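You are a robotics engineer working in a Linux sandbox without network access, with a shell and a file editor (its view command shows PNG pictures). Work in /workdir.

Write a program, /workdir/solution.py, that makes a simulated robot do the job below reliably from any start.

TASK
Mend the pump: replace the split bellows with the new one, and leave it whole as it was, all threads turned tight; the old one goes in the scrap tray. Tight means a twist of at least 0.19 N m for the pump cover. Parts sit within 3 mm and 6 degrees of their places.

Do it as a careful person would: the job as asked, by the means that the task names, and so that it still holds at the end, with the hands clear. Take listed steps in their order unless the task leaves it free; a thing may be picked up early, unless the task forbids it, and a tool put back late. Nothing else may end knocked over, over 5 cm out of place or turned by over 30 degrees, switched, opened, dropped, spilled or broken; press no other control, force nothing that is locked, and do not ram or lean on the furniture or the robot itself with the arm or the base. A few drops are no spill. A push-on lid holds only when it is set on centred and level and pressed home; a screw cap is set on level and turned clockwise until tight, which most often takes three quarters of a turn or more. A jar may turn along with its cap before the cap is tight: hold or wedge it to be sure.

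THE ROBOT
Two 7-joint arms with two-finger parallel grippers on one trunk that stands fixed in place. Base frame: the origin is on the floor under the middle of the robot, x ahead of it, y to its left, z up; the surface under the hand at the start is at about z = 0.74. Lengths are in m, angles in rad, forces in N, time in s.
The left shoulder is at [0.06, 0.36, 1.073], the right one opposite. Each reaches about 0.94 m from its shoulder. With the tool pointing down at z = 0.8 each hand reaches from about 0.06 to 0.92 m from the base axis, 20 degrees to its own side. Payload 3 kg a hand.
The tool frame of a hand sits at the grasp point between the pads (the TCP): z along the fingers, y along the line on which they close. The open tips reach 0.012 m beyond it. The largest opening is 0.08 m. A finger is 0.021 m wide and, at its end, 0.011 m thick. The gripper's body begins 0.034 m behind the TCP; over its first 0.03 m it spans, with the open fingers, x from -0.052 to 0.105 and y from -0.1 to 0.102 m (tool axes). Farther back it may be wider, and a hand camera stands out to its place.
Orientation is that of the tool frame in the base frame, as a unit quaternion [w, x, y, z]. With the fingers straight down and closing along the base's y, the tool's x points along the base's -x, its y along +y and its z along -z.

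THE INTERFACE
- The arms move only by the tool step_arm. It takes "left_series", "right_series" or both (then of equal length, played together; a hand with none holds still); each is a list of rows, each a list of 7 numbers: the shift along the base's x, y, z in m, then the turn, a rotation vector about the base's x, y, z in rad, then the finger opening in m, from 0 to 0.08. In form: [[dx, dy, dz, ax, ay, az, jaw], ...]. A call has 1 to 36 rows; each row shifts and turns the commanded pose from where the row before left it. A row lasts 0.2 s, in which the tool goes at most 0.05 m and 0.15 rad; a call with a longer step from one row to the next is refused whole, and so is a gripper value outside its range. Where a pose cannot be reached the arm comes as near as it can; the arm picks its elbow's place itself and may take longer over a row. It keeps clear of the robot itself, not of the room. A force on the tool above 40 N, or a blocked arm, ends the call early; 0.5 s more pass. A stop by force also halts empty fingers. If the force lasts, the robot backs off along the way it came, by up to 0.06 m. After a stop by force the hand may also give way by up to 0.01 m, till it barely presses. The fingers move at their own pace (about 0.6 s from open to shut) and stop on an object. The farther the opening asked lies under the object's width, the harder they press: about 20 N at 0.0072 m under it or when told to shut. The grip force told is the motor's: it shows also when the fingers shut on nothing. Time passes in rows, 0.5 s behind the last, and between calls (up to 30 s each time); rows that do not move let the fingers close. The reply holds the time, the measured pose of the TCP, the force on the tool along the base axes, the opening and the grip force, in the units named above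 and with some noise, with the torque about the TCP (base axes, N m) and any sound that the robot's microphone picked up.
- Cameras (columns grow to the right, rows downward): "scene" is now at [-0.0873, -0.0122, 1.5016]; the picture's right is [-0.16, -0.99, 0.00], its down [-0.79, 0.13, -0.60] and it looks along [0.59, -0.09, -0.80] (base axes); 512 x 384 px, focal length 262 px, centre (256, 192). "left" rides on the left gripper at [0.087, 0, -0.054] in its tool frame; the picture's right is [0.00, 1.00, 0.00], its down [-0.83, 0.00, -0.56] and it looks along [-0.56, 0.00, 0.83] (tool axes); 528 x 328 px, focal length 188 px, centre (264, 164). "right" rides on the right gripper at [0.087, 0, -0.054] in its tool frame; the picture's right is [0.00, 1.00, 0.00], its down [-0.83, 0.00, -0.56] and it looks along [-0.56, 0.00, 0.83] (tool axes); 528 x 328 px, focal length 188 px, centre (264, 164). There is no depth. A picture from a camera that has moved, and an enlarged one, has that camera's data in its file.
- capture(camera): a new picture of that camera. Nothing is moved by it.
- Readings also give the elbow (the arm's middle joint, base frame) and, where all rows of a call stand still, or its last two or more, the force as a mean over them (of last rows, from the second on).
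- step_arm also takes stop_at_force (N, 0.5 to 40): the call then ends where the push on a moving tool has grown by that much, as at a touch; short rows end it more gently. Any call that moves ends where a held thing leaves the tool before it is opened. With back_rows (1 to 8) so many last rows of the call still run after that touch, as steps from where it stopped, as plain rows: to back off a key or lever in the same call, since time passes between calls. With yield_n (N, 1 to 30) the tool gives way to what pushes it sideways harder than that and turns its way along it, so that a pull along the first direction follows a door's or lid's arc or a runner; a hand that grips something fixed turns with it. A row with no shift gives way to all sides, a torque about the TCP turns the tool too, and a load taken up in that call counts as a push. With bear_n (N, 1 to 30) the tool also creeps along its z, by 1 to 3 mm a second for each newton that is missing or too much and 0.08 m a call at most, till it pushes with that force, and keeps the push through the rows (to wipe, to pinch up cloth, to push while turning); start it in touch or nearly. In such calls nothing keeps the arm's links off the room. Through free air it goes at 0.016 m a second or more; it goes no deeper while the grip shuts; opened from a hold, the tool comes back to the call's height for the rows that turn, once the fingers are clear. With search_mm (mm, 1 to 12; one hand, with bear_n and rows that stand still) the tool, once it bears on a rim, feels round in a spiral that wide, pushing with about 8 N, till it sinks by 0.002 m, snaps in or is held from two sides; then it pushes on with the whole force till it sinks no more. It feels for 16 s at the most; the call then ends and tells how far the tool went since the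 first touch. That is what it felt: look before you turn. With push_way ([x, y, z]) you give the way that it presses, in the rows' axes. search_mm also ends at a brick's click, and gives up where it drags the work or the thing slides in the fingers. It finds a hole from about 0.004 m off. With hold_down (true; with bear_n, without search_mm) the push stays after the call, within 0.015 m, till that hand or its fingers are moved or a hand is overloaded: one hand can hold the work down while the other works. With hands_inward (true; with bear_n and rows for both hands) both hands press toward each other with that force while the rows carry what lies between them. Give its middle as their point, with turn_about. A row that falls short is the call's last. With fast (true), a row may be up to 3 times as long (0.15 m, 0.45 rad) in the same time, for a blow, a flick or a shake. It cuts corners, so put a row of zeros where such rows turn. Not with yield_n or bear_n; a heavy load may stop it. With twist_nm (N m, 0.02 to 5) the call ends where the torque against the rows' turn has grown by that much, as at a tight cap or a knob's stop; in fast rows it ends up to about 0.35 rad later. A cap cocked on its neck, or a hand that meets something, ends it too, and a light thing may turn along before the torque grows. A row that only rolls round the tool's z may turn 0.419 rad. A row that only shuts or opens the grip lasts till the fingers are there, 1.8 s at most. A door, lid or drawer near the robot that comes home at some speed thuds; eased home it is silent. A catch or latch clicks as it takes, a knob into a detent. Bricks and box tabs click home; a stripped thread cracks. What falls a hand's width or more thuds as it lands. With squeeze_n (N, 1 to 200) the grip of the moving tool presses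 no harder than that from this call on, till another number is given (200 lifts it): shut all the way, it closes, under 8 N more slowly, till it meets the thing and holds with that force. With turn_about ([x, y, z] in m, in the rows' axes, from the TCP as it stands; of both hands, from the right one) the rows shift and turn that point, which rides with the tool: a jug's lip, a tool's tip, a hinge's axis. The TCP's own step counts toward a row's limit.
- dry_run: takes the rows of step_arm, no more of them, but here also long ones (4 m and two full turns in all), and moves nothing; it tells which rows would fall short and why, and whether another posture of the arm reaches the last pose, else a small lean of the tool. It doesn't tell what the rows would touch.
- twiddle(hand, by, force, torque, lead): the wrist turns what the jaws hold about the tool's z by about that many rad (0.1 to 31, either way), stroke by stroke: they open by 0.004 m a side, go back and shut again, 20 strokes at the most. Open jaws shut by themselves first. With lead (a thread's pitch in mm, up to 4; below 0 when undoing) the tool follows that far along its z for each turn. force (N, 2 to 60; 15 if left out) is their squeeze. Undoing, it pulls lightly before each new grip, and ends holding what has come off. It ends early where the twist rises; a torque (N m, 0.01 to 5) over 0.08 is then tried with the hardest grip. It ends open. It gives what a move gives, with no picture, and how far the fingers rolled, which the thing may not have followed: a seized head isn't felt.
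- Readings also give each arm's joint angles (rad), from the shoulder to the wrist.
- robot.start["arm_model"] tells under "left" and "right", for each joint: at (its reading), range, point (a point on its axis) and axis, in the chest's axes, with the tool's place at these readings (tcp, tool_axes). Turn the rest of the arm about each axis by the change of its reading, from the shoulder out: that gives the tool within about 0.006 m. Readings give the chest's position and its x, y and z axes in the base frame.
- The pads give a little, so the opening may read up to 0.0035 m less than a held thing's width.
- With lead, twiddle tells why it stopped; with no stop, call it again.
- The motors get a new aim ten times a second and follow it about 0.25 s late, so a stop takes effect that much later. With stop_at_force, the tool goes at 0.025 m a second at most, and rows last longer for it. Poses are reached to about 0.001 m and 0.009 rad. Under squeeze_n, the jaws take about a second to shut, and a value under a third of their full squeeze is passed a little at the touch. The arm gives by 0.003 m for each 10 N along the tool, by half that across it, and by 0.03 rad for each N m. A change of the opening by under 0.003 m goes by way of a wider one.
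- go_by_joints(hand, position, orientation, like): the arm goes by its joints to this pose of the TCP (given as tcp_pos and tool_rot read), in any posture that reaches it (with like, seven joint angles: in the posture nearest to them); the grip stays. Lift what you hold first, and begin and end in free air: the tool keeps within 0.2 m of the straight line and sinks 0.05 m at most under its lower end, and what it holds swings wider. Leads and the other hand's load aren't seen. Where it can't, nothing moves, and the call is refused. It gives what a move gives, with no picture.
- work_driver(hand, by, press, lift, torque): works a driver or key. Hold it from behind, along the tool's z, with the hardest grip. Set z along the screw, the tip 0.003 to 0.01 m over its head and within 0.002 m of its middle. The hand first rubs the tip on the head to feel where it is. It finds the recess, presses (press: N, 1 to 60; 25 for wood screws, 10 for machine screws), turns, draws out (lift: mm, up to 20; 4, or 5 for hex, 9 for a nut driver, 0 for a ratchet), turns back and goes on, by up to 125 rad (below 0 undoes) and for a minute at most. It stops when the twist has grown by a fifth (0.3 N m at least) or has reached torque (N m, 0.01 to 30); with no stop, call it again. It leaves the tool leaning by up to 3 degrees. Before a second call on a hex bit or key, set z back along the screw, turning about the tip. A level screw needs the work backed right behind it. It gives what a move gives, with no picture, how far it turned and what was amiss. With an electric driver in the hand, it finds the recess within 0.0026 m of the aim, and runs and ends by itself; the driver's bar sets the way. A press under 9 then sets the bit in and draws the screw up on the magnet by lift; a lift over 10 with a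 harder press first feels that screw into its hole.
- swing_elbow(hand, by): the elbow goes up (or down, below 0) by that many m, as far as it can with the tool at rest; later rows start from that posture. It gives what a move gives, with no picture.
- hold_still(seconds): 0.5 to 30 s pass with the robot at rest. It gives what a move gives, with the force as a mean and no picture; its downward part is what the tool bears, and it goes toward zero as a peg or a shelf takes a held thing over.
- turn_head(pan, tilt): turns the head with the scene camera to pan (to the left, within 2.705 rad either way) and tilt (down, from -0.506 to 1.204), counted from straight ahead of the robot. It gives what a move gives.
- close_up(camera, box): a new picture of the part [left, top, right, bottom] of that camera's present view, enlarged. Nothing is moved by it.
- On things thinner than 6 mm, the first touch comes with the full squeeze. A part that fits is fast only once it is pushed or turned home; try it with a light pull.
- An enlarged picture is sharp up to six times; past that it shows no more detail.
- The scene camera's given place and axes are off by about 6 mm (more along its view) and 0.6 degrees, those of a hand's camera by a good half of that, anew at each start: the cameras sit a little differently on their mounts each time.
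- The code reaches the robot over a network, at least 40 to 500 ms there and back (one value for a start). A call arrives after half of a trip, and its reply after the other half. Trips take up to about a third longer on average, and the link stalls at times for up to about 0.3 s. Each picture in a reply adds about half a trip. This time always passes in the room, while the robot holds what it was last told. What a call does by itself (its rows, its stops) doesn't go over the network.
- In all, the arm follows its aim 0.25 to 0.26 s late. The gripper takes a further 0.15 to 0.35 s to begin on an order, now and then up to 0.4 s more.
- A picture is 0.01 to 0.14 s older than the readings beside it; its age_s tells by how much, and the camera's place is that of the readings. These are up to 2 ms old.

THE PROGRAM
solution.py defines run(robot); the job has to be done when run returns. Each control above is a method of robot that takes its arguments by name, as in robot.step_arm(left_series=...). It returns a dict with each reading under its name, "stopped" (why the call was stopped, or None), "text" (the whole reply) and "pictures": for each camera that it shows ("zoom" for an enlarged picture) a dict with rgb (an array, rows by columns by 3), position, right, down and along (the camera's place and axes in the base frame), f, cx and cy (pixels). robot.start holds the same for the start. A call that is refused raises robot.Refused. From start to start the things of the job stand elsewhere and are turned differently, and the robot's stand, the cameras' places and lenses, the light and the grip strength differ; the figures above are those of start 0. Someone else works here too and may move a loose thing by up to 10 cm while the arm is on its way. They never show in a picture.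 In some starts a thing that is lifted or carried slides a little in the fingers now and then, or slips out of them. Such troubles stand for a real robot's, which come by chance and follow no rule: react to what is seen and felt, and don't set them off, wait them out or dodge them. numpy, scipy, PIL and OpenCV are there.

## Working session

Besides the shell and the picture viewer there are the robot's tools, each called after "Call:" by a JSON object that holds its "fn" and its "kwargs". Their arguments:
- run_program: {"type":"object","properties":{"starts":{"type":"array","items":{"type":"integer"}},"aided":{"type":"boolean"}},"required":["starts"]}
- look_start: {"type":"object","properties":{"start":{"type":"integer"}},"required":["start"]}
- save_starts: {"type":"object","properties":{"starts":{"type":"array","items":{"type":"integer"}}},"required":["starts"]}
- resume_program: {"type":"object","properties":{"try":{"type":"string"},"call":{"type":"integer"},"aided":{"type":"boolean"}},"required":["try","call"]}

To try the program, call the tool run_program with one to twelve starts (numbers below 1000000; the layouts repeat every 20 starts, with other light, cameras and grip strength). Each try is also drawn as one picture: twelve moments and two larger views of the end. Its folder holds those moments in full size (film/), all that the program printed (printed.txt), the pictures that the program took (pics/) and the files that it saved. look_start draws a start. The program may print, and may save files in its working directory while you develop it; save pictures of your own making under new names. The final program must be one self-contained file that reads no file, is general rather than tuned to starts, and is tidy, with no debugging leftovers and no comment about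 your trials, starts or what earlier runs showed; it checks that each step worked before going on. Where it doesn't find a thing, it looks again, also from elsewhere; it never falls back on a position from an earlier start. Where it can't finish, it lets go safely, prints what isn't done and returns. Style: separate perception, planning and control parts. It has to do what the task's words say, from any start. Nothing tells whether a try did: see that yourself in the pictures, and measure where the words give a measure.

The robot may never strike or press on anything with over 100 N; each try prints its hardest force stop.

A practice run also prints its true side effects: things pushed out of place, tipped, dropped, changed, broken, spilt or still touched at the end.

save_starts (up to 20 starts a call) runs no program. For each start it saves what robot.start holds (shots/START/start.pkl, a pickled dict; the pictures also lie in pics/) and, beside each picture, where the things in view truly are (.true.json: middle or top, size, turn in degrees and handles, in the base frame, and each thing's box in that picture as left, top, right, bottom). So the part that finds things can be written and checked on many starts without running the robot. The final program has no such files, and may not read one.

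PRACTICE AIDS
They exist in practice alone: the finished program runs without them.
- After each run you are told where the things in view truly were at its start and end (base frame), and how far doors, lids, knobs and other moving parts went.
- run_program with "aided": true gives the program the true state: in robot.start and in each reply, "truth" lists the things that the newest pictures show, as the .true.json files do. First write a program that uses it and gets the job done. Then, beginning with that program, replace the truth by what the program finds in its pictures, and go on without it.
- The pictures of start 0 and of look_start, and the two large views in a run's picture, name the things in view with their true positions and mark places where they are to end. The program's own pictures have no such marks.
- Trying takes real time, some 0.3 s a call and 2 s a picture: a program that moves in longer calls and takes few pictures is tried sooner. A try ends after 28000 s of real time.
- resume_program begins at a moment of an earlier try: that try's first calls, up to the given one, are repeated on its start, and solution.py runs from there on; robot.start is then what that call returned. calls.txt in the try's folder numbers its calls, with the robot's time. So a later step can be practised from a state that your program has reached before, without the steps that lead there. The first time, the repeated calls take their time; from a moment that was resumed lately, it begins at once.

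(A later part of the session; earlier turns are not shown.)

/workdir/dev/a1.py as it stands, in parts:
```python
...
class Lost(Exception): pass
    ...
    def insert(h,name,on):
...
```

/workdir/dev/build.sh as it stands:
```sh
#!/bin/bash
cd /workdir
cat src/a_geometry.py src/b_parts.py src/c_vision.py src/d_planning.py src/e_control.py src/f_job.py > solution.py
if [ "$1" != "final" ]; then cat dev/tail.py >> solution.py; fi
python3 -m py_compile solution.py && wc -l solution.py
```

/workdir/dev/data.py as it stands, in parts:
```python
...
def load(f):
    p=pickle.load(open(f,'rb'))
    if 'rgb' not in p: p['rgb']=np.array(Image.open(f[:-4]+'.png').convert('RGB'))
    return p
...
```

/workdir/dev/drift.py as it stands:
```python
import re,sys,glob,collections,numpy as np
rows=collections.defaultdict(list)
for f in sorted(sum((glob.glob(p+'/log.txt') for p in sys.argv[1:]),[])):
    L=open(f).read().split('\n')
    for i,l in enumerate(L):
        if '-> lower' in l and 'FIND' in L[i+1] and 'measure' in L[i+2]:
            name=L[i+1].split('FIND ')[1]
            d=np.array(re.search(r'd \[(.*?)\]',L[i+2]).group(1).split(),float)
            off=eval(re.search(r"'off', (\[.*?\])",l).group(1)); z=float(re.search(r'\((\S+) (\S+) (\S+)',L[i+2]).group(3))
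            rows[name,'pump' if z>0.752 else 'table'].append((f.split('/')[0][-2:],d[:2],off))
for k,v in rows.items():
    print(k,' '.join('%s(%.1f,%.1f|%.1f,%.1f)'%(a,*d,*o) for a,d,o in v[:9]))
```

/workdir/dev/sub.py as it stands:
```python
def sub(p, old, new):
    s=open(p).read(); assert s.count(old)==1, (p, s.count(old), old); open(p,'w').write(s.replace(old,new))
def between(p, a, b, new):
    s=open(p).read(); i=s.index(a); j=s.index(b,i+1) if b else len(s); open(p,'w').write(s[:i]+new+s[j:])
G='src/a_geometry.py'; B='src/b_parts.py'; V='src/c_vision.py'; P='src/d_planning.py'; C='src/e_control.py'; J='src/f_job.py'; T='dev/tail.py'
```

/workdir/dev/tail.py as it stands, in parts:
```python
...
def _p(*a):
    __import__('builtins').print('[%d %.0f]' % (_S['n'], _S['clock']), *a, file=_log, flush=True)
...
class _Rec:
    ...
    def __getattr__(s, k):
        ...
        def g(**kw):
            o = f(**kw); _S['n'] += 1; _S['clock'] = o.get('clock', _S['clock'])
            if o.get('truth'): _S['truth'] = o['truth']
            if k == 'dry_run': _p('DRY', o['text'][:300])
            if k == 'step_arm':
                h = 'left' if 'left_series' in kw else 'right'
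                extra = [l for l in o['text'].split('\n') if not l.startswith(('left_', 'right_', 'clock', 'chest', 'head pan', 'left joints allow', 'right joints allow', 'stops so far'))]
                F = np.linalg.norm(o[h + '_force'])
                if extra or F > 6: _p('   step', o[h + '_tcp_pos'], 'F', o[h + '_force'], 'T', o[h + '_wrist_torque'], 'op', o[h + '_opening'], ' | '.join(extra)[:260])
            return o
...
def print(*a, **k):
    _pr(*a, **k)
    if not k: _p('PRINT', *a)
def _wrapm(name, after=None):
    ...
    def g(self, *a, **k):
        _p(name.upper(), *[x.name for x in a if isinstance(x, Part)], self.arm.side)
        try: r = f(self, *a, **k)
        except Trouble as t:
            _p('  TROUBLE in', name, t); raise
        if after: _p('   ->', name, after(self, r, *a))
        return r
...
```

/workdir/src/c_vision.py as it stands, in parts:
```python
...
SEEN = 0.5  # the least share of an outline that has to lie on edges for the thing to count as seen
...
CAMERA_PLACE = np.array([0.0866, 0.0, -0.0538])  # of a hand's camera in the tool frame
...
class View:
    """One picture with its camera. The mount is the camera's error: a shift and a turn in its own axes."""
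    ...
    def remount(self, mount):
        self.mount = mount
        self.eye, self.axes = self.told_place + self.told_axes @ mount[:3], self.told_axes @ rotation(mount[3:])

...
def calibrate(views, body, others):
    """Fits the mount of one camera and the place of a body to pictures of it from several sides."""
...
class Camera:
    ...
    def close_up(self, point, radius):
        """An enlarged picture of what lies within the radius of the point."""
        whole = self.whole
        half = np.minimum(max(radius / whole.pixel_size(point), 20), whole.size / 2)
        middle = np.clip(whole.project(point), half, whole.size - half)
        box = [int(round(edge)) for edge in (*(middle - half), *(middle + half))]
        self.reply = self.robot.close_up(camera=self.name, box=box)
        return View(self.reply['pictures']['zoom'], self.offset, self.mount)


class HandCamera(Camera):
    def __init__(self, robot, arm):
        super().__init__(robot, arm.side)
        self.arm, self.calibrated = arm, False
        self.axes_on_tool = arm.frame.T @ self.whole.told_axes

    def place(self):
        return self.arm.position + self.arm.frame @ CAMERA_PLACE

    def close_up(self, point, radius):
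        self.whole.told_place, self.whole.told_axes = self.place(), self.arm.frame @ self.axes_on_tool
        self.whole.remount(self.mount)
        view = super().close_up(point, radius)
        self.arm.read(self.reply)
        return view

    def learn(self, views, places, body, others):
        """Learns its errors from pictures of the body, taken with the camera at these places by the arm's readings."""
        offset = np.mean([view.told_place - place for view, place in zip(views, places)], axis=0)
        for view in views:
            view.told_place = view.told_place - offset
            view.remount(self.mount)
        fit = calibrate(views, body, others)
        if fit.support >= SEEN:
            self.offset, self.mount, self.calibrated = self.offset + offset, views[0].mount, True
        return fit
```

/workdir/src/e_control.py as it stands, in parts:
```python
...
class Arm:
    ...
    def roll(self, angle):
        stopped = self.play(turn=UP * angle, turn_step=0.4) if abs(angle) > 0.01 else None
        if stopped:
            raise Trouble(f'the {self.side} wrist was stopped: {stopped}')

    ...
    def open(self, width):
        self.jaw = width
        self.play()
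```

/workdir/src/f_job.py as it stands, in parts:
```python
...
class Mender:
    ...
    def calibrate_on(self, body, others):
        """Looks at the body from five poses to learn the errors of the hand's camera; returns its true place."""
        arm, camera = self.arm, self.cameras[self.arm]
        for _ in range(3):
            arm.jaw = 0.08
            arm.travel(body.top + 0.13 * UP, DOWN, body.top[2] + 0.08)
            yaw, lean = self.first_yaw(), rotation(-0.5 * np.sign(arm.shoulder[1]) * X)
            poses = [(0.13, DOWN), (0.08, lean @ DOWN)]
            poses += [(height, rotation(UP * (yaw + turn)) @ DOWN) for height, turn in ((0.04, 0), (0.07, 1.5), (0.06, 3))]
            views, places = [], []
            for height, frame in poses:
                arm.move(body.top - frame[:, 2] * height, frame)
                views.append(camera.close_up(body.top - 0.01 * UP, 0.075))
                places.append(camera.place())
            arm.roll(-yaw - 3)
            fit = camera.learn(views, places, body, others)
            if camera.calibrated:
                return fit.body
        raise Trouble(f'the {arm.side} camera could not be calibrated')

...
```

```bash
cd /workdir && cat runs/016_start5/pics/354_zoom.json; echo; python3 - <<'EOF'
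import pickle,glob,numpy as np
from scipy.spatial.transform import Rotation as R
for f in sorted(glob.glob('shots/*/start.pkl'))[:4]:
    s=pickle.load(open(f,'rb'))
    for h in('left','right'):
        F=R.from_quat(np.roll(s[h+'_tool_rot'],-1)).as_matrix(); p=s['pictures'][h]
        A=np.column_stack([p['right'],p['down'],p['along']])
        print(h,s[h+'_tool_rot'],p['position'],np.round((p['position']-s[h+'_tcp_pos']-F@[0.0866,0,-0.0538])*1000,2),np.round(R.from_matrix(F.T@A).as_rotvec(),4))
print(list(s.keys()))
EOF
sed -n 1,40p dev/data.py
```

```text
{"position": [0.4421, -0.1196, 0.9073], "right": [0.0051, 1.0, 0.0005], "down": [0.8287, -0.0045, 0.5598], "along": [0.5598, -0.0024, -0.8287], "f": 631.0, "cx": 269.0, "cy": -90.4, "age_s": 0.042}
left [0.0, 0.0, 1.0, 0.0] [0.5611 0.0171 1.0666] [-0.7 -0.6 -0.5] [-0.4661 -0.4694  1.518 ]
right [0.0, 0.0, 1.0, 0.0] [ 0.4807 -0.4074  1.1199] [0.5 0.8 0.8] [-0.4661 -0.4693  1.5178]
left [0.0, 0.0, 1.0, 0.0] [0.5163 0.2427 1.1055] [ 0.8 -0.7 -0.4] [-0.4663 -0.4699  1.5208]
right [0.0, 0.0, 1.0, 0.0] [ 0.5343 -0.1655  1.0871] [-0.9  0.1  0.9] [-0.4665 -0.4699  1.5208]
left [0.0, 0.0, 1.0, 0.0] [0.4664 0.2499 1.0576] [ 0.7 -0.2 -0.4] [-0.4682 -0.4671  1.5187]
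right [0.0, 0.0, 1.0, 0.0] [ 0.444  -0.1942  1.0994] [-0.3 -0.2  0.2] [-0.468  -0.4669  1.5187]
left [0.0, 0.0, 1.0, 0.0] [0.5169 0.2765 1.0796] [ 0.5  0.4 -0.6] [-0.4689 -0.4671  1.5198]
right [0.0, 0.0, 1.0, 0.0] [ 0.4006 -0.2201  1.1469] [-0.1 -0.8  0.2] [-0.4685 -0.467   1.5194]
['stopped', 'text', 'clock', 'left_tcp_pos', 'left_tool_rot', 'left_force', 'left_wrist_torque', 'left_opening', 'left_grip_force', 'left_joint angles', 'left_elbow', 'right_tcp_pos', 'right_tool_rot', 'right_force', 'right_wrist_torque', 'right_opening', 'right_grip_force', 'right_joint angles', 'right_elbow', 'chest position', 'chest axes', 'head pan, tilt', 'pictures', 'arm_model']
import sys,glob,pickle,os,json
sys.path.insert(0,'/workdir/dev')
import numpy as np, cv2
from PIL import Image
def load(f):
    p=pickle.load(open(f,'rb'))
    if 'rgb' not in p: p['rgb']=np.array(Image.open(f[:-4]+'.png').convert('RGB'))
    return p
NAME={'cover':'pump cover','button':'pump button','valve':'vent valve','spring':'valve spring','plate':'pressure plate','split':'split bellows','new':'new bellows','housing':'pump lid housing'}
def truth(p,n):
    for t in p['truth'] or []:
        if t['name']==NAME.get(n,n) and 'centre' in t: return t
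def foot(p,n):
    t=truth(p,n)
    if t is None: return None
    c=np.array(t['centre']); c[2]=t['foot_top_z'][0]
    if n=='housing': c[0]+=0.01
    return c
def draw(view,pts,scale=2,col=(0,255,0),im=None):
    if im is None: im=cv2.resize(view.rgb,None,fx=scale,fy=scale,interpolation=cv2.INTER_CUBIC)
    for u in (view.project(pts)+0.5)*scale-0.5: cv2.circle(im,(int(round(u[0])),int(round(u[1]))),1 if scale>1 else 0,col,-1)
    return im
def sheet(ims,cols,out='/workdir/m1.png',maxw=1600):
    h=max(i.shape[0] for i in ims); w=max(i.shape[1] for i in ims)
    W=np.zeros((h*((len(ims)+cols-1)//cols),w*cols,3),np.uint8)
    for k,i in enumerate(ims): W[k//cols*h:k//cols*h+i.shape[0],k%cols*w:k%cols*w+i.shape[1]]=i
    if W.shape[1]>maxw: W=cv2.resize(W,None,fx=maxw/W.shape[1],fy=maxw/W.shape[1],interpolation=cv2.INTER_AREA)
    Image.fromarray(W).save(out)
RUNS=sorted(glob.glob('/workdir/runs/01[23]_*'))
```

```bash
cd /workdir && python3 - <<'EOF'
import sys; sys.path.insert(0,'dev')
from sub import *
sub(V,'''        self.reply = self.robot.close_up(camera=self.name, box=box)
        return View(self.reply['pictures']['zoom'], self.offset, self.mount)
''','''        return View(self.robot.close_up(camera=self.name, box=box)['pictures']['zoom'], self.offset, self.mount)
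''')
between(V,'class HandCamera',None,'''class HandCamera(Camera):
    """A camera that rides on an arm. The pose that comes with its picture is also the newest reading of the arm."""

    def __init__(self, robot, arm):
        super().__init__(robot, arm.side)
        self.arm, self.calibrated = arm, False
        self.offset = self.whole.told_place - arm.position - arm.frame @ CAMERA_PLACE
        self.axes_on_tool = arm.frame.T @ self.whole.told_axes

    def close_up(self, point, radius):
        arm = self.arm
        self.whole.told_place = arm.position + arm.frame @ CAMERA_PLACE
        self.whole.told_axes = arm.frame @ self.axes_on_tool
        self.whole.remount(self.mount)
        view = super().close_up(point, radius)
        arm.frame = view.told_axes @ self.axes_on_tool.T
        arm.position = view.told_place - arm.frame @ CAMERA_PLACE
        return view

    def learn(self, views, body, others):
        """Learns its mount from pictures of the body; returns the body at its true place."""
        fit = calibrate(views, body, others)
        if fit.support >= SEEN:
            self.mount, self.calibrated = views[0].mount, True
        return fit.body


''')
sub(J,'''            views, places = [], []
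''','''            views = []
''')
sub(J,'''                places.append(camera.place())
''','')
sub(J,'''            fit = camera.learn(views, places, body, others)
            if camera.calibrated:
                return fit.body
''','''            exact = camera.learn(views, body, others)
            if camera.calibrated:
                return exact
''')
sub(T,"            if k == 'dry_run'","""            if k == 'close_up' and kw['camera'] != 'scene' and _S.get('m'):
                a = getattr(_S['m'], kw['camera']); c = _S['m'].cameras[a]; z = o['pictures']['zoom']
                d = (z['position'] - c.offset - a.position - a.frame @ CAMERA_PLACE) * 1000
                if np.abs(d).max() > 0.4: _p('      arm moved on', np.round(d, 1))
            if k == 'dry_run'""")
sub(T,"        _p(name.upper(),","        _S['m'] = self; _p(name.upper(),")
EOF
dev/build.sh
```

```text
1279 solution.py
```

Call:
{"fn": "run_program", "kwargs": {"starts": [1], "aided": true}}

```text
start 1: the program ran to its end; ended at 704 s after 367 calls; force stops 0; side effects: none; picture: runs/018_start1/film.png
truly, at the start (base frame, m): new bellows middle [0.704, 0.146, 0.763], turned -143.0 degrees; pump button middle [0.58, -0.02, 0.818], turned -90.0 degrees; pump cover middle [0.58, -0.02, 0.814], turned -90.0 degrees; scrap tray top [0.484, 0.154, 0.744], turned -84.0 degrees; pump lid housing middle [0.57, -0.02, 0.779], turned -90.0 degrees; scrap tray middle [0.484, 0.154, 0.755], turned -84.0 degrees; leaflet middle [0.926, -0.002, 0.873], turned -84.0 degrees
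truly, at the end (base frame, m): new bellows middle [0.58, -0.021, 0.778], turned -144.0 degrees; pump button middle [0.58, -0.02, 0.818], turned -113.0 degrees; pump cover middle [0.58, -0.02, 0.814], turned -20.0 degrees; split bellows middle [0.483, 0.154, 0.767], turned -89.0 degrees; scrap tray top [0.484, 0.154, 0.744], turned -84.0 degrees; spare stopper middle [0.55, -0.55, 0.755], turned 90.0 degrees; cream spares box left inner wall middle [0.557, -0.672, 0.741], turned to 0.0 degrees (shut 90.0, open 0.0); cream spares box left wall top middle [0.557, -0.704, 0.741], turned to 0.0 degrees (shut 90.0, open 0.0); cream spares box left front ear middle [0.474, -0.747, 0.741], turned to -0.0 degrees (shut 90.0, open 0.0); cream spares box left outer wall middle [0.557, -0.737, 0.741], turned to -0.0 degrees (shut 90.0, open 0.0)
truly, parts that move: cream spares box left inner wall turns from 90 (shut) to 0 (open) degrees: 0 at the start, 0 to 0 on the way, 0 at the end; cream spares box left wall top turns from 90 (shut) to 0 (open) degrees: 0 at the start, 0 to 0 on the way, 0 at the end; cream spares box left front ear turns from 90 (shut) to 0 (open) degrees: -0 at the start, -0 to -0 on the way, -0 at the end; cream spares box left outer wall turns from 90 (shut) to 0 (open) degrees: -0 at the start, -0 to -0 on the way, -0 at the end; cream spares box left back ear turns from 90 (shut) to 0 (open) degrees: 0 at the start, 0 to 0 on the way, 0 at the end; cream spares box left lid wing turns from 90 (shut) to 0 (open) degrees: 0 at the start, 0 to 0 on the way, 0 at the end
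The pump is mended.
```

```bash
cd /workdir && grep -c 'arm moved' runs/018_start1/log.txt; grep 'arm moved' runs/018_start1/log.txt | cut -c1-60 | head -50 | paste - - -; grep 'housing' runs/018_start1/log.txt | cut -c1-100;  python3 dev/drift.py runs/018_start1; grep -A8 'TIGHTEN' runs/018_start1/log.txt | cut -c1-200; grep 'stroke' runs/018_start1/log.txt | cut -c1-100
```

```text
29
[10 39]       arm moved on [ 0.4 -0.3 -0.1]	[14 44]       arm moved on [0.  0.6 0.2]	[57 126]       arm moved on [0.2 0.2 0.7]
[67 145]       arm moved on [-0.2  0.2 -0.5]	[77 163]       arm moved on [ 0.1  0.1 -0.5]	[104 215]       arm moved on [ 0.5  0.1 -0.2]
[116 236]       arm moved on [-0.2 -0.1 -0.5]	[129 258]       arm moved on [-0.3  0.5 -0.1]	[137 272]       arm moved on [ 0.2  0.2 -0.5]
[147 289]       arm moved on [-0.2  0.3 -0.4]	[149 294]       arm moved on [0.  0.9 0.4]	[170 332]       arm moved on [ 0.5 -0.2 -0.1]
[178 346]       arm moved on [ 0.4  0.3 -0.2]	[183 360]       arm moved on [-0.2  0.4 -0.2]	[189 370]       arm moved on [-0.4  0.1 -0.6]
[191 374]       arm moved on [ 0.1  0.1 -0.6]	[210 411]       arm moved on [ 0.3 -0.1 -0.5]	[215 422]       arm moved on [-0.   0.  -0.5]
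[219 428]       arm moved on [-0.1 -0.1 -0.8]	[224 438]       arm moved on [-0.3 -0.4 -0.1]	[235 456]       arm moved on [ 0.3 -0.  -0.5]
[238 462]       arm moved on [ 0.2  0.5 -0.3]	[247 478]       arm moved on [ 0.3 -0.5 -0.5]	[257 494]       arm moved on [-0.2  0.2 -0.5]
[269 517]       arm moved on [ 0.2 -0.2 -0.6]	[282 539]       arm moved on [ 0.2 -0.1 -0.5]	[285 544]       arm moved on [-0.   0.1 -0.7]
[293 560]       arm moved on [ 0.2 -0.4 -0.3]	[307 584]       arm moved on [0.1 0.5 0.3]	
[46 107]    housing (0.5771 -0.0174 0.7498 tilt 0.0) 0.37 [-3.   2.8  0. ]
[49 111]    housing (0.5770 -0.0175 0.7498 tilt 0.0) 0.38 [-3.1  2.6  0. ]
[70 150]    housing (0.5798 -0.0199 0.7498 tilt 0.0) 0.89 [-0.3  0.2  0. ]
[94 193]    housing (0.5798 -0.0200 0.7498 tilt 0.0) 0.88 [ 0.  -0.1  0. ]
[117 236]    housing (0.5798 -0.0200 0.7498 tilt 0.0) 0.9 [-0.  0.  0.]
[140 276]    housing (0.5798 -0.0200 0.7498 tilt 0.0) 0.84 [ 0. -0.  0.]
[160 313]    housing (0.5799 -0.0199 0.7498 tilt 0.0) 0.9 [0.  0.1 0. ]
[211 411]    housing (0.5799 -0.0202 0.7498 tilt 0.0) 0.9 [ 0.  -0.2  0. ]
[236 456]    housing (0.5798 -0.0201 0.7498 tilt 0.0) 0.83 [-0.   0.1  0. ]
[258 494]    housing (0.5798 -0.0199 0.7498 tilt 0.0) 0.83 [-0.1  0.2  0. ]
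[283 539]    housing (0.5799 -0.0199 0.7498 tilt 0.0) 0.88 [ 0.1 -0.1  0. ]
[305 578]    housing (0.5800 -0.0199 0.7498 tilt 0.0) 0.89 [0.1 0.1 0. ]
[333 626]    housing (0.5800 -0.0197 0.7498 tilt 0.0) 0.73 [-0.   0.2  0. ]
[361 688]    housing (0.5773 -0.0181 0.7498 tilt 0.0) 0.33 [-2.7  1.6  0. ]
('pump button right', 'table') ns(0.0,-0.5|-0.2,-0.8)
('valve spring right', 'table') ns(0.2,-0.0|0.2,-0.2)
('pressure plate right', 'table') ns(-0.1,-0.1|0.1,0.3)
('pump button right', 'pump') ns(0.2,0.1|0.5,0.2)
('pump cover right', 'pump') ns(-0.3,-0.2|-0.0,0.5)
[333 626] TIGHTEN right
[335 633] STROKE right
[342 649]    -> stroke (np.float64(-3.0), None)
[343 652] STROKE right
[350 668]    -> stroke (np.float64(-3.0), None)
[351 671] STROKE right
[355 681]    step [0.5793, -0.021, 0.8297] F [-0.4, -0.3, -0.1] T [-0.02, -0.03, -0.02] op 0.0569 stopped in row 18 (right hand): the torque grew by the amount asked; the commanded pose is now the mea
[357 684]    -> stroke (np.float64(-1.75), 'stopped in row 18 (right hand): the torque grew by the amount asked; the commanded pose is now the measured one')
[358 685] FIND pump cover right
[28 73]    -> stroke (np.float64(3.0), None)
[35 87]    -> stroke (np.float64(3.0), None)
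[42 102]    -> stroke (np.float64(3.0), None)
[342 649]    -> stroke (np.float64(-3.0), None)
[350 668]    -> stroke (np.float64(-3.0), None)
[357 684]    -> stroke (np.float64(-1.75), 'stopped in row 18 (right hand): the torque grew by the a
```

View /workdir/runs/018_start1/film.png

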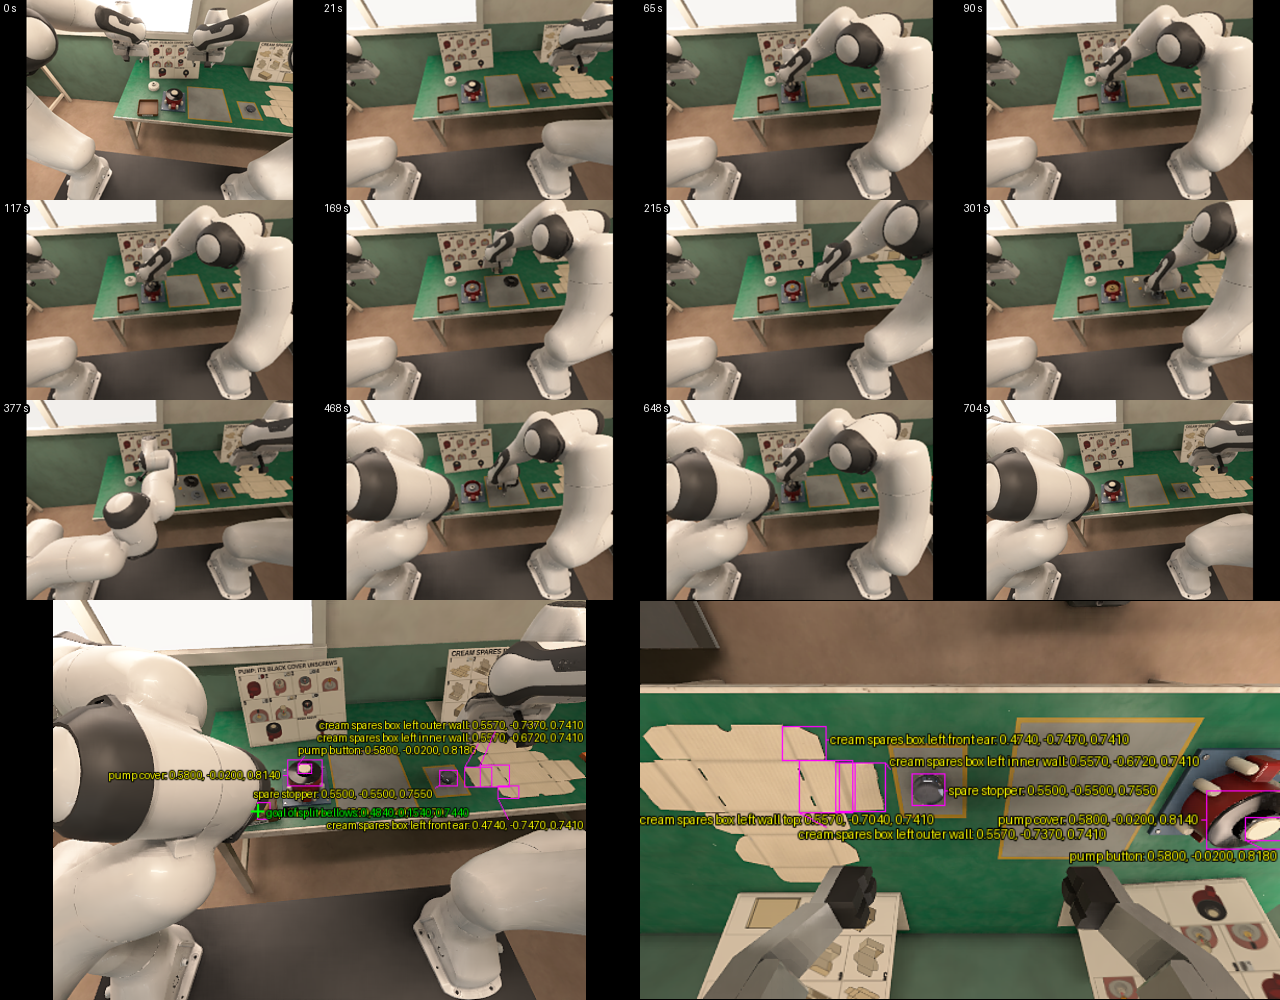

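Call:
{"fn": "run_program", "kwargs": {"starts": [5,6,7,8,9,10,11,12,13,14,15,16], "aided": true}}

```text
start 5: the program ran to its end; ended at 718 s after 433 calls; force stops 0; side effects: none; picture: runs/019_start5/film.png
truly, at the start (base frame, m): new bellows middle [0.781, 0.104, 0.763], turned 33.0 degrees; pump button middle [0.53, -0.12, 0.818], turned -90.0 degrees; pump cover middle [0.53, -0.12, 0.814], turned -90.0 degrees; scrap tray top [0.537, 0.073, 0.744], turned -83.0 degrees; pump lid housing middle [0.52, -0.12, 0.779], turned -90.0 degrees; scrap tray middle [0.537, 0.073, 0.755], turned -83.0 degrees; leaflet middle [0.884, -0.209, 0.873], turned -85.0 degrees; spare stopper middle [0.5, -0.65, 0.755], turned 90.0 degrees
truly, at the end (base frame, m): new bellows middle [0.532, -0.122, 0.778], turned 32.0 degrees; pump button middle [0.531, -0.12, 0.818], turned -6.0 degrees; pump cover middle [0.531, -0.121, 0.814], turned -19.0 degrees; split bellows middle [0.537, 0.073, 0.767], turned -90.0 degrees; scrap tray top [0.537, 0.073, 0.744], turned -83.0 degrees; spare stopper middle [0.5, -0.65, 0.755], turned 90.0 degrees; cream spares box left inner wall middle [0.507, -0.772, 0.741], turned to 0.0 degrees (shut 90.0, open 0.0); cream spares box left wall top middle [0.507, -0.804, 0.741], turned to 0.0 degrees (shut 90.0, open 0.0)
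truly, parts that move: cream spares box left inner wall turns from 90 (shut) to 0 (open) degrees: 0 at the start, 0 to 0 on the way, 0 at the end; cream spares box left back ear turns from 90 (shut) to 0 (open) degrees: 0 at the start, 0 to 0 on the way, 0 at the end; cream spares box left outer wall turns from 90 (shut) to 0 (open) degrees: -0 at the start, -0 to -0 on the way, -0 at the end; cream spares box left lid wing turns from 90 (shut) to 0 (open) degrees: 0 at the start, 0 to 0 on the way, 0 at the end; cream spares box left front ear turns from 90 (shut) to 0 (open) degrees: -0 at the start, -0 to -0 on the way, -0 at the end; cream spares box left wall top turns from 90 (shut) to 0 (open) degrees: 0 at the start, 0 to 0 on the way, 0 at the end
Once more: the vent valve did not go in.
The pump is mended.

start 6: the program ran to its end; ended at 675 s after 391 calls; force stops 0; side effects: none; picture: runs/019_start6/film.png
truly, at the start (base frame, m): new bellows middle [0.68, 0.187, 0.763], turned 58.0 degrees; pump button middle [0.53, -0.07, 0.818], turned -90.0 degrees; pump cover middle [0.53, -0.07, 0.814], turned -90.0 degrees; scrap tray top [0.462, 0.201, 0.744], turned -102.0 degrees; scrap tray middle [0.462, 0.201, 0.755], turned -102.0 degrees; pump lid housing middle [0.52, -0.07, 0.779], turned -90.0 degrees; leaflet middle [0.894, 0.025, 0.873], turned -86.0 degrees
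truly, at the end (base frame, m): new bellows middle [0.529, -0.068, 0.778], turned 58.0 degrees; pump button middle [0.528, -0.068, 0.818], turned 0.0 degrees; pump cover middle [0.529, -0.07, 0.814], turned -11.0 degrees; split bellows middle [0.462, 0.203, 0.767], turned -89.0 degrees; scrap tray top [0.462, 0.201, 0.744], turned -102.0 degrees; spare stopper middle [0.5, -0.6, 0.755], turned 90.0 degrees; cream spares box left inner wall middle [0.507, -0.722, 0.741], turned to 0.0 degrees (shut 90.0, open 0.0); cream spares box left wall top middle [0.507, -0.754, 0.741], turned to 0.0 degrees (shut 90.0, open 0.0); scrap tray middle [0.462, 0.201, 0.755], turned -102.0 degrees; cream spares box left front ear middle [0.424, -0.797, 0.741], turned to -0.0 degrees (shut 90.0, open 0.0); cream spares box left outer wall middle [0.507, -0.787, 0.741], turned to -0.0 degrees (shut 90.0, open 0.0)
truly, parts that move: cream spares box left inner wall turns from 90 (shut) to 0 (open) degrees: 0 at the start, 0 to 0 on the way, 0 at the end; cream spares box left wall top turns from 90 (shut) to 0 (open) degrees: 0 at the start, 0 to 0 on the way, 0 at the end; cream spares box left front ear turns from 90 (shut) to 0 (open) degrees: -0 at the start, -0 to -0 on the way, -0 at the end; cream spares box left outer wall turns from 90 (shut) to 0 (open) degrees: -0 at the start, -0 to -0 on the way, -0 at the end; cream spares box left back ear turns from 90 (shut) to 0 (open) degrees: 0 at the start, 0 to 0 on the way, 0 at the end; cream spares box left lid wing turns from 90 (shut) to 0 (open) degrees: 0 at the start, 0 to 0 on the way, 0 at the end
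The pump is mended.

start 7: the program ran to its end; ended at 570 s after 380 calls; force stops 0; side effects: none; picture: runs/019_start7/film.png
truly, at the start (base frame, m): new bellows middle [0.603, 0.102, 0.763], turned -53.0 degrees; pump button middle [0.48, -0.17, 0.818], turned -90.0 degrees; pump cover middle [0.48, -0.17, 0.814], turned -90.0 degrees; scrap tray top [0.394, 0.06, 0.744], turned -92.0 degrees; leaflet middle [0.806, -0.072, 0.873], turned -91.0 degrees; scrap tray middle [0.394, 0.06, 0.755], turned -92.0 degrees; pump lid housing middle [0.47, -0.17, 0.779], turned -90.0 degrees
truly, at the end (base frame, m): new bellows middle [0.48, -0.168, 0.778], turned -54.0 degrees; pump button middle [0.479, -0.168, 0.818], turned 0.0 degrees; pump cover middle [0.48, -0.169, 0.814], turned -18.0 degrees; split bellows middle [0.394, 0.06, 0.767], turned -89.0 degrees; scrap tray top [0.394, 0.06, 0.744], turned -92.0 degrees; spare stopper middle [0.45, -0.7, 0.755], turned 90.0 degrees; pump lid housing middle [0.47, -0.169, 0.779], turned -89.0 degrees
truly, parts that move: cream spares box left inner wall turns from 90 (shut) to 0 (open) degrees: 0 at the start, 0 to 0 on the way, 0 at the end; cream spares box left back ear turns from 90 (shut) to 0 (open) degrees: 0 at the start, 0 to 0 on the way, 0 at the end; cream spares box left outer wall turns from 90 (shut) to 0 (open) degrees: -0 at the start, -0 to -0 on the way, -0 at the end; cream spares box left front ear turns from 90 (shut) to 0 (open) degrees: -0 at the start, -0 to -0 on the way, -0 at the end; cream spares box left lid wing turns from 90 (shut) to 0 (open) degrees: 0 at the start, 0 to 0 on the way, 0 at the end
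The pump is mended.

start 8: the program ran to its end; ended at 609 s after 456 calls; force stops 0; side effects: none; picture: runs/019_start8/film.png
truly, at the start (base frame, m): new bellows middle [0.622, 0.04, 0.763], turned 38.0 degrees; pump button middle [0.48, -0.12, 0.818], turned -90.0 degrees; pump cover middle [0.48, -0.12, 0.814], turned -90.0 degrees; scrap tray top [0.437, 0.109, 0.744], turned -72.0 degrees; pump lid housing middle [0.47, -0.12, 0.779], turned -90.0 degrees; scrap tray middle [0.437, 0.109, 0.755], turned -72.0 degrees; leaflet middle [0.824, -0.194, 0.873], turned -84.0 degrees
truly, at the end (base frame, m): new bellows middle [0.482, -0.117, 0.778], turned 38.0 degrees; pressure plate middle [0.483, -0.117, 0.792], turned -89.0 degrees; pump button middle [0.483, -0.117, 0.818], turned -89.0 degrees; pump cover middle [0.551, -0.419, 0.753], turned 66.0 degrees; split bellows middle [0.437, 0.109, 0.767], turned -89.0 degrees; scrap tray top [0.437, 0.109, 0.744], turned -72.0 degrees; spare stopper middle [0.45, -0.65, 0.755], turned 90.0 degrees; cream spares box left inner wall middle [0.457, -0.772, 0.741], turned to 0.0 degrees (shut 90.0, open 0.0); cream spares box left wall top middle [0.457, -0.804, 0.741], turned to 0.0 degrees (shut 90.0, open 0.0)
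truly, parts that move: cream spares box left inner wall turns from 90 (shut) to 0 (open) degrees: 0 at the start, 0 to 0 on the way, 0 at the end; cream spares box left back ear turns from 90 (shut) to 0 (open) degrees: 0 at the start, 0 to 0 on the way, 0 at the end; cream spares box left outer wall turns from 90 (shut) to 0 (open) degrees: -0 at the start, -0 to -0 on the way, -0 at the end; cream spares box left lid wing turns from 90 (shut) to 0 (open) degrees: 0 at the start, 0 to 0 on the way, 0 at the end; cream spares box left front ear turns from 90 (shut) to 0 (open) degrees: -0 at the start, -0 to -0 on the way, -0 at the end; cream spares box left wall top turns from 90 (shut) to 0 (open) degrees: 0 at the start, 0 to 0 on the way, 0 at the end
Gave up: the pump button did not get to its place (None). Not done: put the pump button in; screw the cover on tight; make sure that the split bellows lies in the tray.

start 9: the program ran to its end; ended at 616 s after 348 calls; force stops 0; side effects: none; picture: runs/019_start9/film.png
truly, at the start (base frame, m): new bellows middle [0.644, 0.166, 0.763], turned 109.0 degrees; pump button middle [0.53, -0.02, 0.818], turned -90.0 degrees; pump cover middle [0.53, -0.02, 0.814], turned -90.0 degrees; scrap tray top [0.482, 0.26, 0.744], turned -90.0 degrees; scrap tray middle [0.482, 0.26, 0.755], turned -90.0 degrees; leaflet middle [0.876, -0.017, 0.873], turned -81.0 degrees; pump lid housing middle [0.52, -0.02, 0.779], turned -90.0 degrees
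truly, at the end (base frame, m): new bellows middle [0.529, -0.021, 0.778], turned 108.0 degrees; pump button middle [0.529, -0.021, 0.818], turned -90.0 degrees; pump cover middle [0.529, -0.021, 0.814], turned -18.0 degrees; split bellows middle [0.482, 0.26, 0.767], turned -90.0 degrees; scrap tray top [0.482, 0.26, 0.744], turned -90.0 degrees; spare stopper middle [0.5, -0.55, 0.755], turned 90.0 degrees; cream spares box left inner wall middle [0.507, -0.672, 0.741], turned to 0.0 degrees (shut 90.0, open 0.0); cream spares box left wall top middle [0.507, -0.704, 0.741], turned to 0.0 degrees (shut 90.0, open 0.0); scrap tray middle [0.482, 0.26, 0.755], turned -90.0 degrees; cream spares box left front ear middle [0.424, -0.747, 0.741], turned to -0.0 degrees (shut 90.0, open 0.0); cream spares box left outer wall middle [0.507, -0.737, 0.741], turned to -0.0 degrees (shut 90.0, open 0.0); cream spares box left back ear middle [0.589, -0.747, 0.741], turned to 0.0 degrees (shut 90.0, open 0.0)
truly, parts that move: cream spares box left inner wall turns from 90 (shut) to 0 (open) degrees: 0 at the start, 0 to 0 on the way, 0 at the end; cream spares box left wall top turns from 90 (shut) to 0 (open) degrees: 0 at the start, 0 to 0 on the way, 0 at the end; cream spares box left front ear turns from 90 (shut) to 0 (open) degrees: -0 at the start, -0 to -0 on the way, -0 at the end; cream spares box left outer wall turns from 90 (shut) to 0 (open) degrees: -0 at the start, -0 to -0 on the way, -0 at the end; cream spares box left back ear turns from 90 (shut) to 0 (open) degrees: 0 at the start, 0 to 0 on the way, 0 at the end; cream spares box left lid wing turns from 90 (shut) to 0 (open) degrees: 0 at the start, 0 to 0 on the way, 0 at the end
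The pump is mended.

start 10: the program ran to its end; ended at 545 s after 364 calls; force stops 0; side effects: none; picture: runs/019_start10/film.png
truly, at the start (base frame, m): new bellows middle [0.745, 0.129, 0.763], turned 73.0 degrees; pump button middle [0.63, -0.07, 0.818], turned -90.0 degrees; pump cover middle [0.63, -0.07, 0.814], turned -90.0 degrees; scrap tray top [0.547, 0.102, 0.744], turned -168.0 degrees; scrap tray middle [0.547, 0.102, 0.755], turned -168.0 degrees; pump lid housing middle [0.62, -0.07, 0.779], turned -90.0 degrees
truly, at the end (base frame, m): new bellows middle [0.628, -0.071, 0.778], turned 71.0 degrees; pump button middle [0.628, -0.071, 0.818], turned -89.0 degrees; pump cover middle [0.629, -0.07, 0.814], turned -18.0 degrees; split bellows middle [0.547, 0.102, 0.767], turned -90.0 degrees; scrap tray top [0.547, 0.102, 0.744], turned -168.0 degrees; spare stopper middle [0.6, -0.6, 0.755], turned 90.0 degrees; cream spares box left inner wall middle [0.607, -0.722, 0.741], turned to 0.0 degrees (shut 90.0, open 0.0); cream spares box left wall top middle [0.607, -0.754, 0.741], turned to 0.0 degrees (shut 90.0, open 0.0); cream spares box left front ear middle [0.524, -0.797, 0.741], turned to -0.0 degrees (shut 90.0, open 0.0)
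truly, parts that move: cream spares box left inner wall turns from 90 (shut) to 0 (open) degrees: 0 at the start, 0 to 0 on the way, 0 at the end; cream spares box left wall top turns from 90 (shut) to 0 (open) degrees: 0 at the start, 0 to 0 on the way, 0 at the end; cream spares box left front ear turns from 90 (shut) to 0 (open) degrees: -0 at the start, -0 to -0 on the way, -0 at the end; cream spares box left back ear turns from 90 (shut) to 0 (open) degrees: 0 at the start, 0 to 0 on the way, 0 at the end; cream spares box left outer wall turns from 90 (shut) to 0 (open) degrees: -0 at the start, -0 to -0 on the way, -0 at the end; cream spares box left lid wing turns from 90 (shut) to 0 (open) degrees: 0 at the start, 0 to 0 on the way, 0 at the end
The pump is mended.

start 11: the program ran to its end; ended at 499 s after 352 calls; force stops 0; side effects: none; picture: runs/019_start11/film.png
truly, at the start (base frame, m): new bellows middle [0.582, 0.073, 0.763], turned 86.0 degrees; pump button middle [0.43, -0.07, 0.818], turned -90.0 degrees; pump cover middle [0.43, -0.07, 0.814], turned -90.0 degrees; scrap tray top [0.441, 0.125, 0.744], turned -84.0 degrees; scrap tray middle [0.441, 0.125, 0.755], turned -84.0 degrees; pump lid housing middle [0.42, -0.07, 0.779], turned -90.0 degrees; leaflet middle [0.794, -0.103, 0.873], turned -99.0 degrees
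truly, at the end (base frame, m): new bellows middle [0.432, -0.07, 0.778], turned 86.0 degrees; pump button middle [0.432, -0.07, 0.818], turned -88.0 degrees; pump cover middle [0.431, -0.069, 0.814], turned -19.0 degrees; split bellows middle [0.44, 0.125, 0.767], turned -89.0 degrees; scrap tray top [0.441, 0.125, 0.744], turned -84.0 degrees; spare stopper middle [0.4, -0.6, 0.755], turned 90.0 degrees; cream spares box left inner wall middle [0.407, -0.722, 0.741], turned to 0.0 degrees (shut 90.0, open 0.0); cream spares box left wall top middle [0.407, -0.754, 0.741], turned to 0.0 degrees (shut 90.0, open 0.0); cream spares box left outer wall middle [0.407, -0.787, 0.741], turned to -0.0 degrees (shut 90.0, open 0.0); cream spares box left back ear middle [0.489, -0.797, 0.741], turned to 0.0 degrees (shut 90.0, open 0.0); cream spares box left front ear middle [0.324, -0.797, 0.741], turned to -0.0 degrees (shut 90.0, open 0.0)
truly, parts that move: cream spares box left inner wall turns from 90 (shut) to 0 (open) degrees: 0 at the start, 0 to 0 on the way, 0 at the end; cream spares box left outer wall turns from 90 (shut) to 0 (open) degrees: -0 at the start, -0 to -0 on the way, -0 at the end; cream spares box left back ear turns from 90 (shut) to 0 (open) degrees: 0 at the start, 0 to 0 on the way, 0 at the end; cream spares box left front ear turns from 90 (shut) to 0 (open) degrees: -0 at the start, -0 to -0 on the way, -0 at the end; cream spares box left lid wing turns from 90 (shut) to 0 (open) degrees: 0 at the start, 0 to 0 on the way, 0 at the end; cream spares box left wall top turns from 90 (shut) to 0 (open) degrees: 0 at the start, 0 to 0 on the way, 0 at the end
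The pump is mended.

start 12: the program ran to its end; ended at 693 s after 341 calls; force stops 0; side effects: none; picture: runs/019_start12/film.png
truly, at the start (base frame, m): new bellows middle [0.628, 0.131, 0.763], turned -11.0 degrees; pump button middle [0.53, -0.12, 0.818], turned -90.0 degrees; pump cover middle [0.53, -0.12, 0.814], turned -90.0 degrees; scrap tray top [0.46, 0.112, 0.744], turned -87.0 degrees; pump lid housing middle [0.52, -0.12, 0.779], turned -90.0 degrees; scrap tray middle [0.46, 0.112, 0.755], turned -87.0 degrees; leaflet middle [0.831, -0.102, 0.873], turned -90.0 degrees
truly, at the end (base frame, m): new bellows middle [0.46, 0.111, 0.767], turned -11.0 degrees; pressure plate middle [0.481, -0.43, 0.747], turned -86.0 degrees; vent valve middle [0.541, -0.33, 0.754], turned -89.0 degrees; valve spring middle [0.472, -0.331, 0.75], turned -15.0 degrees; pump button middle [0.632, -0.3, 0.752], turned -90.0 degrees; pump cover middle [0.62, -0.42, 0.753], turned 71.0 degrees; split bellows middle [0.538, -0.146, 0.797], turned 124.0 degrees; scrap tray top [0.46, 0.112, 0.744], turned -87.0 degrees; spare stopper middle [0.5, -0.65, 0.755], turned 90.0 degrees; cream spares box left inner wall middle [0.507, -0.772, 0.741], turned to 0.0 degrees (shut 90.0, open 0.0)
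truly, parts that move: cream spares box left inner wall turns from 90 (shut) to 0 (open) degrees: 0 at the start, 0 to 0 on the way, 0 at the end; cream spares box left back ear turns from 90 (shut) to 0 (open) degrees: 0 at the start, 0 to 0 on the way, 0 at the end; cream spares box left outer wall turns from 90 (shut) to 0 (open) degrees: -0 at the start, -0 to -0 on the way, -0 at the end; cream spares box left lid wing turns from 90 (shut) to 0 (open) degrees: 0 at the start, 0 to 0 on the way, 0 at the end; cream spares box left front ear turns from 90 (shut) to 0 (open) degrees: -0 at the start, -0 to -0 on the way, -0 at the end
Once more: the right arm was stopped: stopped in row 8 (right hand): the held thing left the tool; the commanded pose is now the measured one.
Once more: the new bellows is not to be found.
Once more: the new bellows is not to be found.
Once more: the new bellows is not to be found.
Once more: the new bellows is not to be found.
Once more: the new bellows is not to be found.
Once more: the new bellows is not to be found.
Once more: the new bellows is not to be found.
Once more: the new bellows is not to be found.
Gave up: the new bellows did not get to its place (the new bellows is not to be found). Not done: put the new bellows in; put the pressure plate in; put the vent valve in; put the valve spring in; put the pump button in; screw the cover on tight; make sure that the split bellows lies in the tray.
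The hand could not be cleared as planned: the right arm does not reach [0.378 0.341 0.925].

start 13: the program ran to its end; ended at 630 s after 360 calls; force stops 0; side effects: none; picture: runs/019_start13/film.png
truly, at the start (base frame, m): new bellows middle [0.711, 0.213, 0.763], turned -61.0 degrees; pump button middle [0.63, -0.02, 0.818], turned -90.0 degrees; pump cover middle [0.63, -0.02, 0.814], turned -90.0 degrees; scrap tray top [0.523, 0.243, 0.744], turned -89.0 degrees; pump lid housing middle [0.62, -0.02, 0.779], turned -90.0 degrees; scrap tray middle [0.523, 0.243, 0.755], turned -89.0 degrees
truly, at the end (base frame, m): new bellows middle [0.63, -0.021, 0.778], turned -61.0 degrees; pump button middle [0.63, -0.021, 0.818], turned -174.0 degrees; pump cover middle [0.631, -0.02, 0.814], turned -19.0 degrees; split bellows middle [0.523, 0.243, 0.767], turned -89.0 degrees; scrap tray top [0.523, 0.243, 0.744], turned -89.0 degrees; spare stopper middle [0.6, -0.55, 0.755], turned 90.0 degrees; cream spares box left inner wall middle [0.607, -0.672, 0.741], turned to 0.0 degrees (shut 90.0, open 0.0); scrap tray middle [0.523, 0.243, 0.755], turned -89.0 degrees; cream spares box left front ear middle [0.524, -0.747, 0.741], turned to -0.0 degrees (shut 90.0, open 0.0); cream spares box left wall top middle [0.607, -0.704, 0.741], turned to 0.0 degrees (shut 90.0, open 0.0); cream spares box left outer wall middle [0.607, -0.737, 0.741], turned to -0.0 degrees (shut 90.0, open 0.0)
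truly, parts that move: cream spares box left inner wall turns from 90 (shut) to 0 (open) degrees: 0 at the start, 0 to 0 on the way, 0 at the end; cream spares box left front ear turns from 90 (shut) to 0 (open) degrees: -0 at the start, -0 to -0 on the way, -0 at the end; cream spares box left outer wall turns from 90 (shut) to 0 (open) degrees: -0 at the start, -0 to -0 on the way, -0 at the end; cream spares box left back ear turns from 90 (shut) to 0 (open) degrees: 0 at the start, 0 to 0 on the way, 0 at the end; cream spares box left lid wing turns from 90 (shut) to 0 (open) degrees: 0 at the start, 0 to 0 on the way, 0 at the end; cream spares box left wall top turns from 90 (shut) to 0 (open) degrees: 0 at the start, 0 to 0 on the way, 0 at the end
Once more: the fingers touched something on the way to the pump button.
The pump is mended.

start 14: the program ran to its end; ended at 507 s after 348 calls; force stops 0; side effects: none; picture: runs/019_start14/film.png
truly, at the start (base frame, m): new bellows middle [0.658, 0.114, 0.763], turned -164.0 degrees; pump button middle [0.53, -0.12, 0.818], turned -90.0 degrees; pump cover middle [0.53, -0.12, 0.814], turned -90.0 degrees; scrap tray top [0.454, 0.079, 0.744], turned -85.0 degrees; pump lid housing middle [0.52, -0.12, 0.779], turned -90.0 degrees; scrap tray middle [0.454, 0.079, 0.755], turned -85.0 degrees; leaflet middle [0.896, -0.147, 0.873], turned -83.0 degrees
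truly, at the end (base frame, m): new bellows middle [0.532, -0.119, 0.778], turned -163.0 degrees; pump button middle [0.532, -0.119, 0.818], turned -89.0 degrees; pump cover middle [0.531, -0.119, 0.814], turned -18.0 degrees; split bellows middle [0.455, 0.079, 0.767], turned -90.0 degrees; scrap tray top [0.454, 0.079, 0.744], turned -85.0 degrees; spare stopper middle [0.5, -0.65, 0.755], turned 90.0 degrees; cream spares box left inner wall middle [0.507, -0.772, 0.741], turned to 0.0 degrees (shut 90.0, open 0.0); cream spares box left wall top middle [0.507, -0.804, 0.741], turned to 0.0 degrees (shut 90.0, open 0.0)
truly, parts that move: cream spares box left inner wall turns from 90 (shut) to 0 (open) degrees: 0 at the start, 0 to 0 on the way, 0 at the end; cream spares box left back ear turns from 90 (shut) to 0 (open) degrees: 0 at the start, 0 to 0 on the way, 0 at the end; cream spares box left outer wall turns from 90 (shut) to 0 (open) degrees: -0 at the start, -0 to -0 on the way, -0 at the end; cream spares box left lid wing turns from 90 (shut) to 0 (open) degrees: 0 at the start, 0 to 0 on the way, 0 at the end; cream spares box left front ear turns from 90 (shut) to 0 (open) degrees: -0 at the start, -0 to -0 on the way, -0 at the end; cream spares box left wall top turns from 90 (shut) to 0 (open) degrees: 0 at the start, 0 to 0 on the way, 0 at the end
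The pump is mended.

start 15: the program ran to its end; ended at 552 s after 333 calls; force stops 0; side effects: none; picture: runs/019_start15/film.png
truly, at the start (base frame, m): new bellows middle [0.741, -0.051, 0.763], turned 12.0 degrees; pump button middle [0.63, -0.22, 0.818], turned -90.0 degrees; pump cover middle [0.63, -0.22, 0.814], turned -90.0 degrees; scrap tray top [0.555, -0.02, 0.744], turned -66.0 degrees; scrap tray middle [0.555, -0.02, 0.755], turned -66.0 degrees; pump lid housing middle [0.62, -0.22, 0.779], turned -90.0 degrees
truly, at the end (base frame, m): new bellows middle [0.631, -0.219, 0.778], turned 11.0 degrees; pump button middle [0.63, -0.221, 0.818], turned -91.0 degrees; pump cover middle [0.63, -0.22, 0.814], turned -19.0 degrees; split bellows middle [0.556, -0.02, 0.767], turned -89.0 degrees; scrap tray top [0.555, -0.02, 0.744], turned -66.0 degrees; spare stopper middle [0.6, -0.75, 0.755], turned 90.0 degrees; pump lid housing middle [0.62, -0.22, 0.779], turned -89.0 degrees
truly, parts that move: cream spares box left inner wall turns from 90 (shut) to 0 (open) degrees: 0 at the start, 0 to 0 on the way, 0 at the end; cream spares box left wall top turns from 90 (shut) to 0 (open) degrees: 0 at the start, 0 to 0 on the way, 0 at the end; cream spares box left back ear turns from 90 (shut) to 0 (open) degrees: 0 at the start, 0 to 0 on the way, 0 at the end; cream spares box left outer wall turns from 90 (shut) to 0 (open) degrees: -0 at the start, -0 to -0 on the way, -0 at the end; cream spares box left lid wing turns from 90 (shut) to 0 (open) degrees: 0 at the start, 0 to 0 on the way, 0 at the end; cream spares box left front ear turns from 90 (shut) to 0 (open) degrees: -0 at the start, -0 to -0 on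 the way, -0 at the end
The pump is mended.

start 16: the program ran to its end; ended at 617 s after 368 calls; force stops 0; side effects: none; picture: runs/019_start16/film.png
truly, at the start (base frame, m): new bellows middle [0.698, 0.002, 0.763], turned -79.0 degrees; pump button middle [0.53, -0.07, 0.818], turned -90.0 degrees; pump cover middle [0.53, -0.07, 0.814], turned -90.0 degrees; scrap tray top [0.537, 0.195, 0.744], turned -16.0 degrees; scrap tray middle [0.537, 0.195, 0.755], turned -16.0 degrees; pump lid housing middle [0.52, -0.07, 0.779], turned -90.0 degrees; leaflet middle [0.908, -0.091, 0.873], turned -88.0 degrees
truly, at the end (base frame, m): new bellows middle [0.53, -0.073, 0.778], turned -79.0 degrees; pump button middle [0.53, -0.073, 0.818], turned 0.0 degrees; pump cover middle [0.53, -0.072, 0.814], turned -17.0 degrees; split bellows middle [0.536, 0.195, 0.767], turned -91.0 degrees; scrap tray top [0.537, 0.195, 0.744], turned -16.0 degrees; spare stopper middle [0.5, -0.6, 0.755], turned 90.0 degrees; cream spares box left inner wall middle [0.507, -0.722, 0.741], turned to 0.0 degrees (shut 90.0, open 0.0); cream spares box left wall top middle [0.507, -0.754, 0.741], turned to 0.0 degrees (shut 90.0, open 0.0); cream spares box left front ear middle [0.424, -0.797, 0.741], turned to -0.0 degrees (shut 90.0, open 0.0); cream spares box left outer wall middle [0.507, -0.787, 0.741], turned to -0.0 degrees (shut 90.0, open 0.0); scrap tray middle [0.537, 0.195, 0.755], turned -16.0 degrees
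truly, parts that move: cream spares box left inner wall turns from 90 (shut) to 0 (open) degrees: 0 at the start, 0 to 0 on the way, 0 at the end; cream spares box left wall top turns from 90 (shut) to 0 (open) degrees: 0 at the start, 0 to 0 on the way, 0 at the end; cream spares box left front ear turns from 90 (shut) to 0 (open) degrees: -0 at the start, -0 to -0 on the way, -0 at the end; cream spares box left outer wall turns from 90 (shut) to 0 (open) degrees: -0 at the start, -0 to -0 on the way, -0 at the end; cream spares box left back ear turns from 90 (shut) to 0 (open) degrees: 0 at the start, 0 to 0 on the way, 0 at the end; cream spares box left lid wing turns from 90 (shut) to 0 (open) degrees: 0 at the start, 0 to 0 on the way, 0 at the end
The pump is mended.
```

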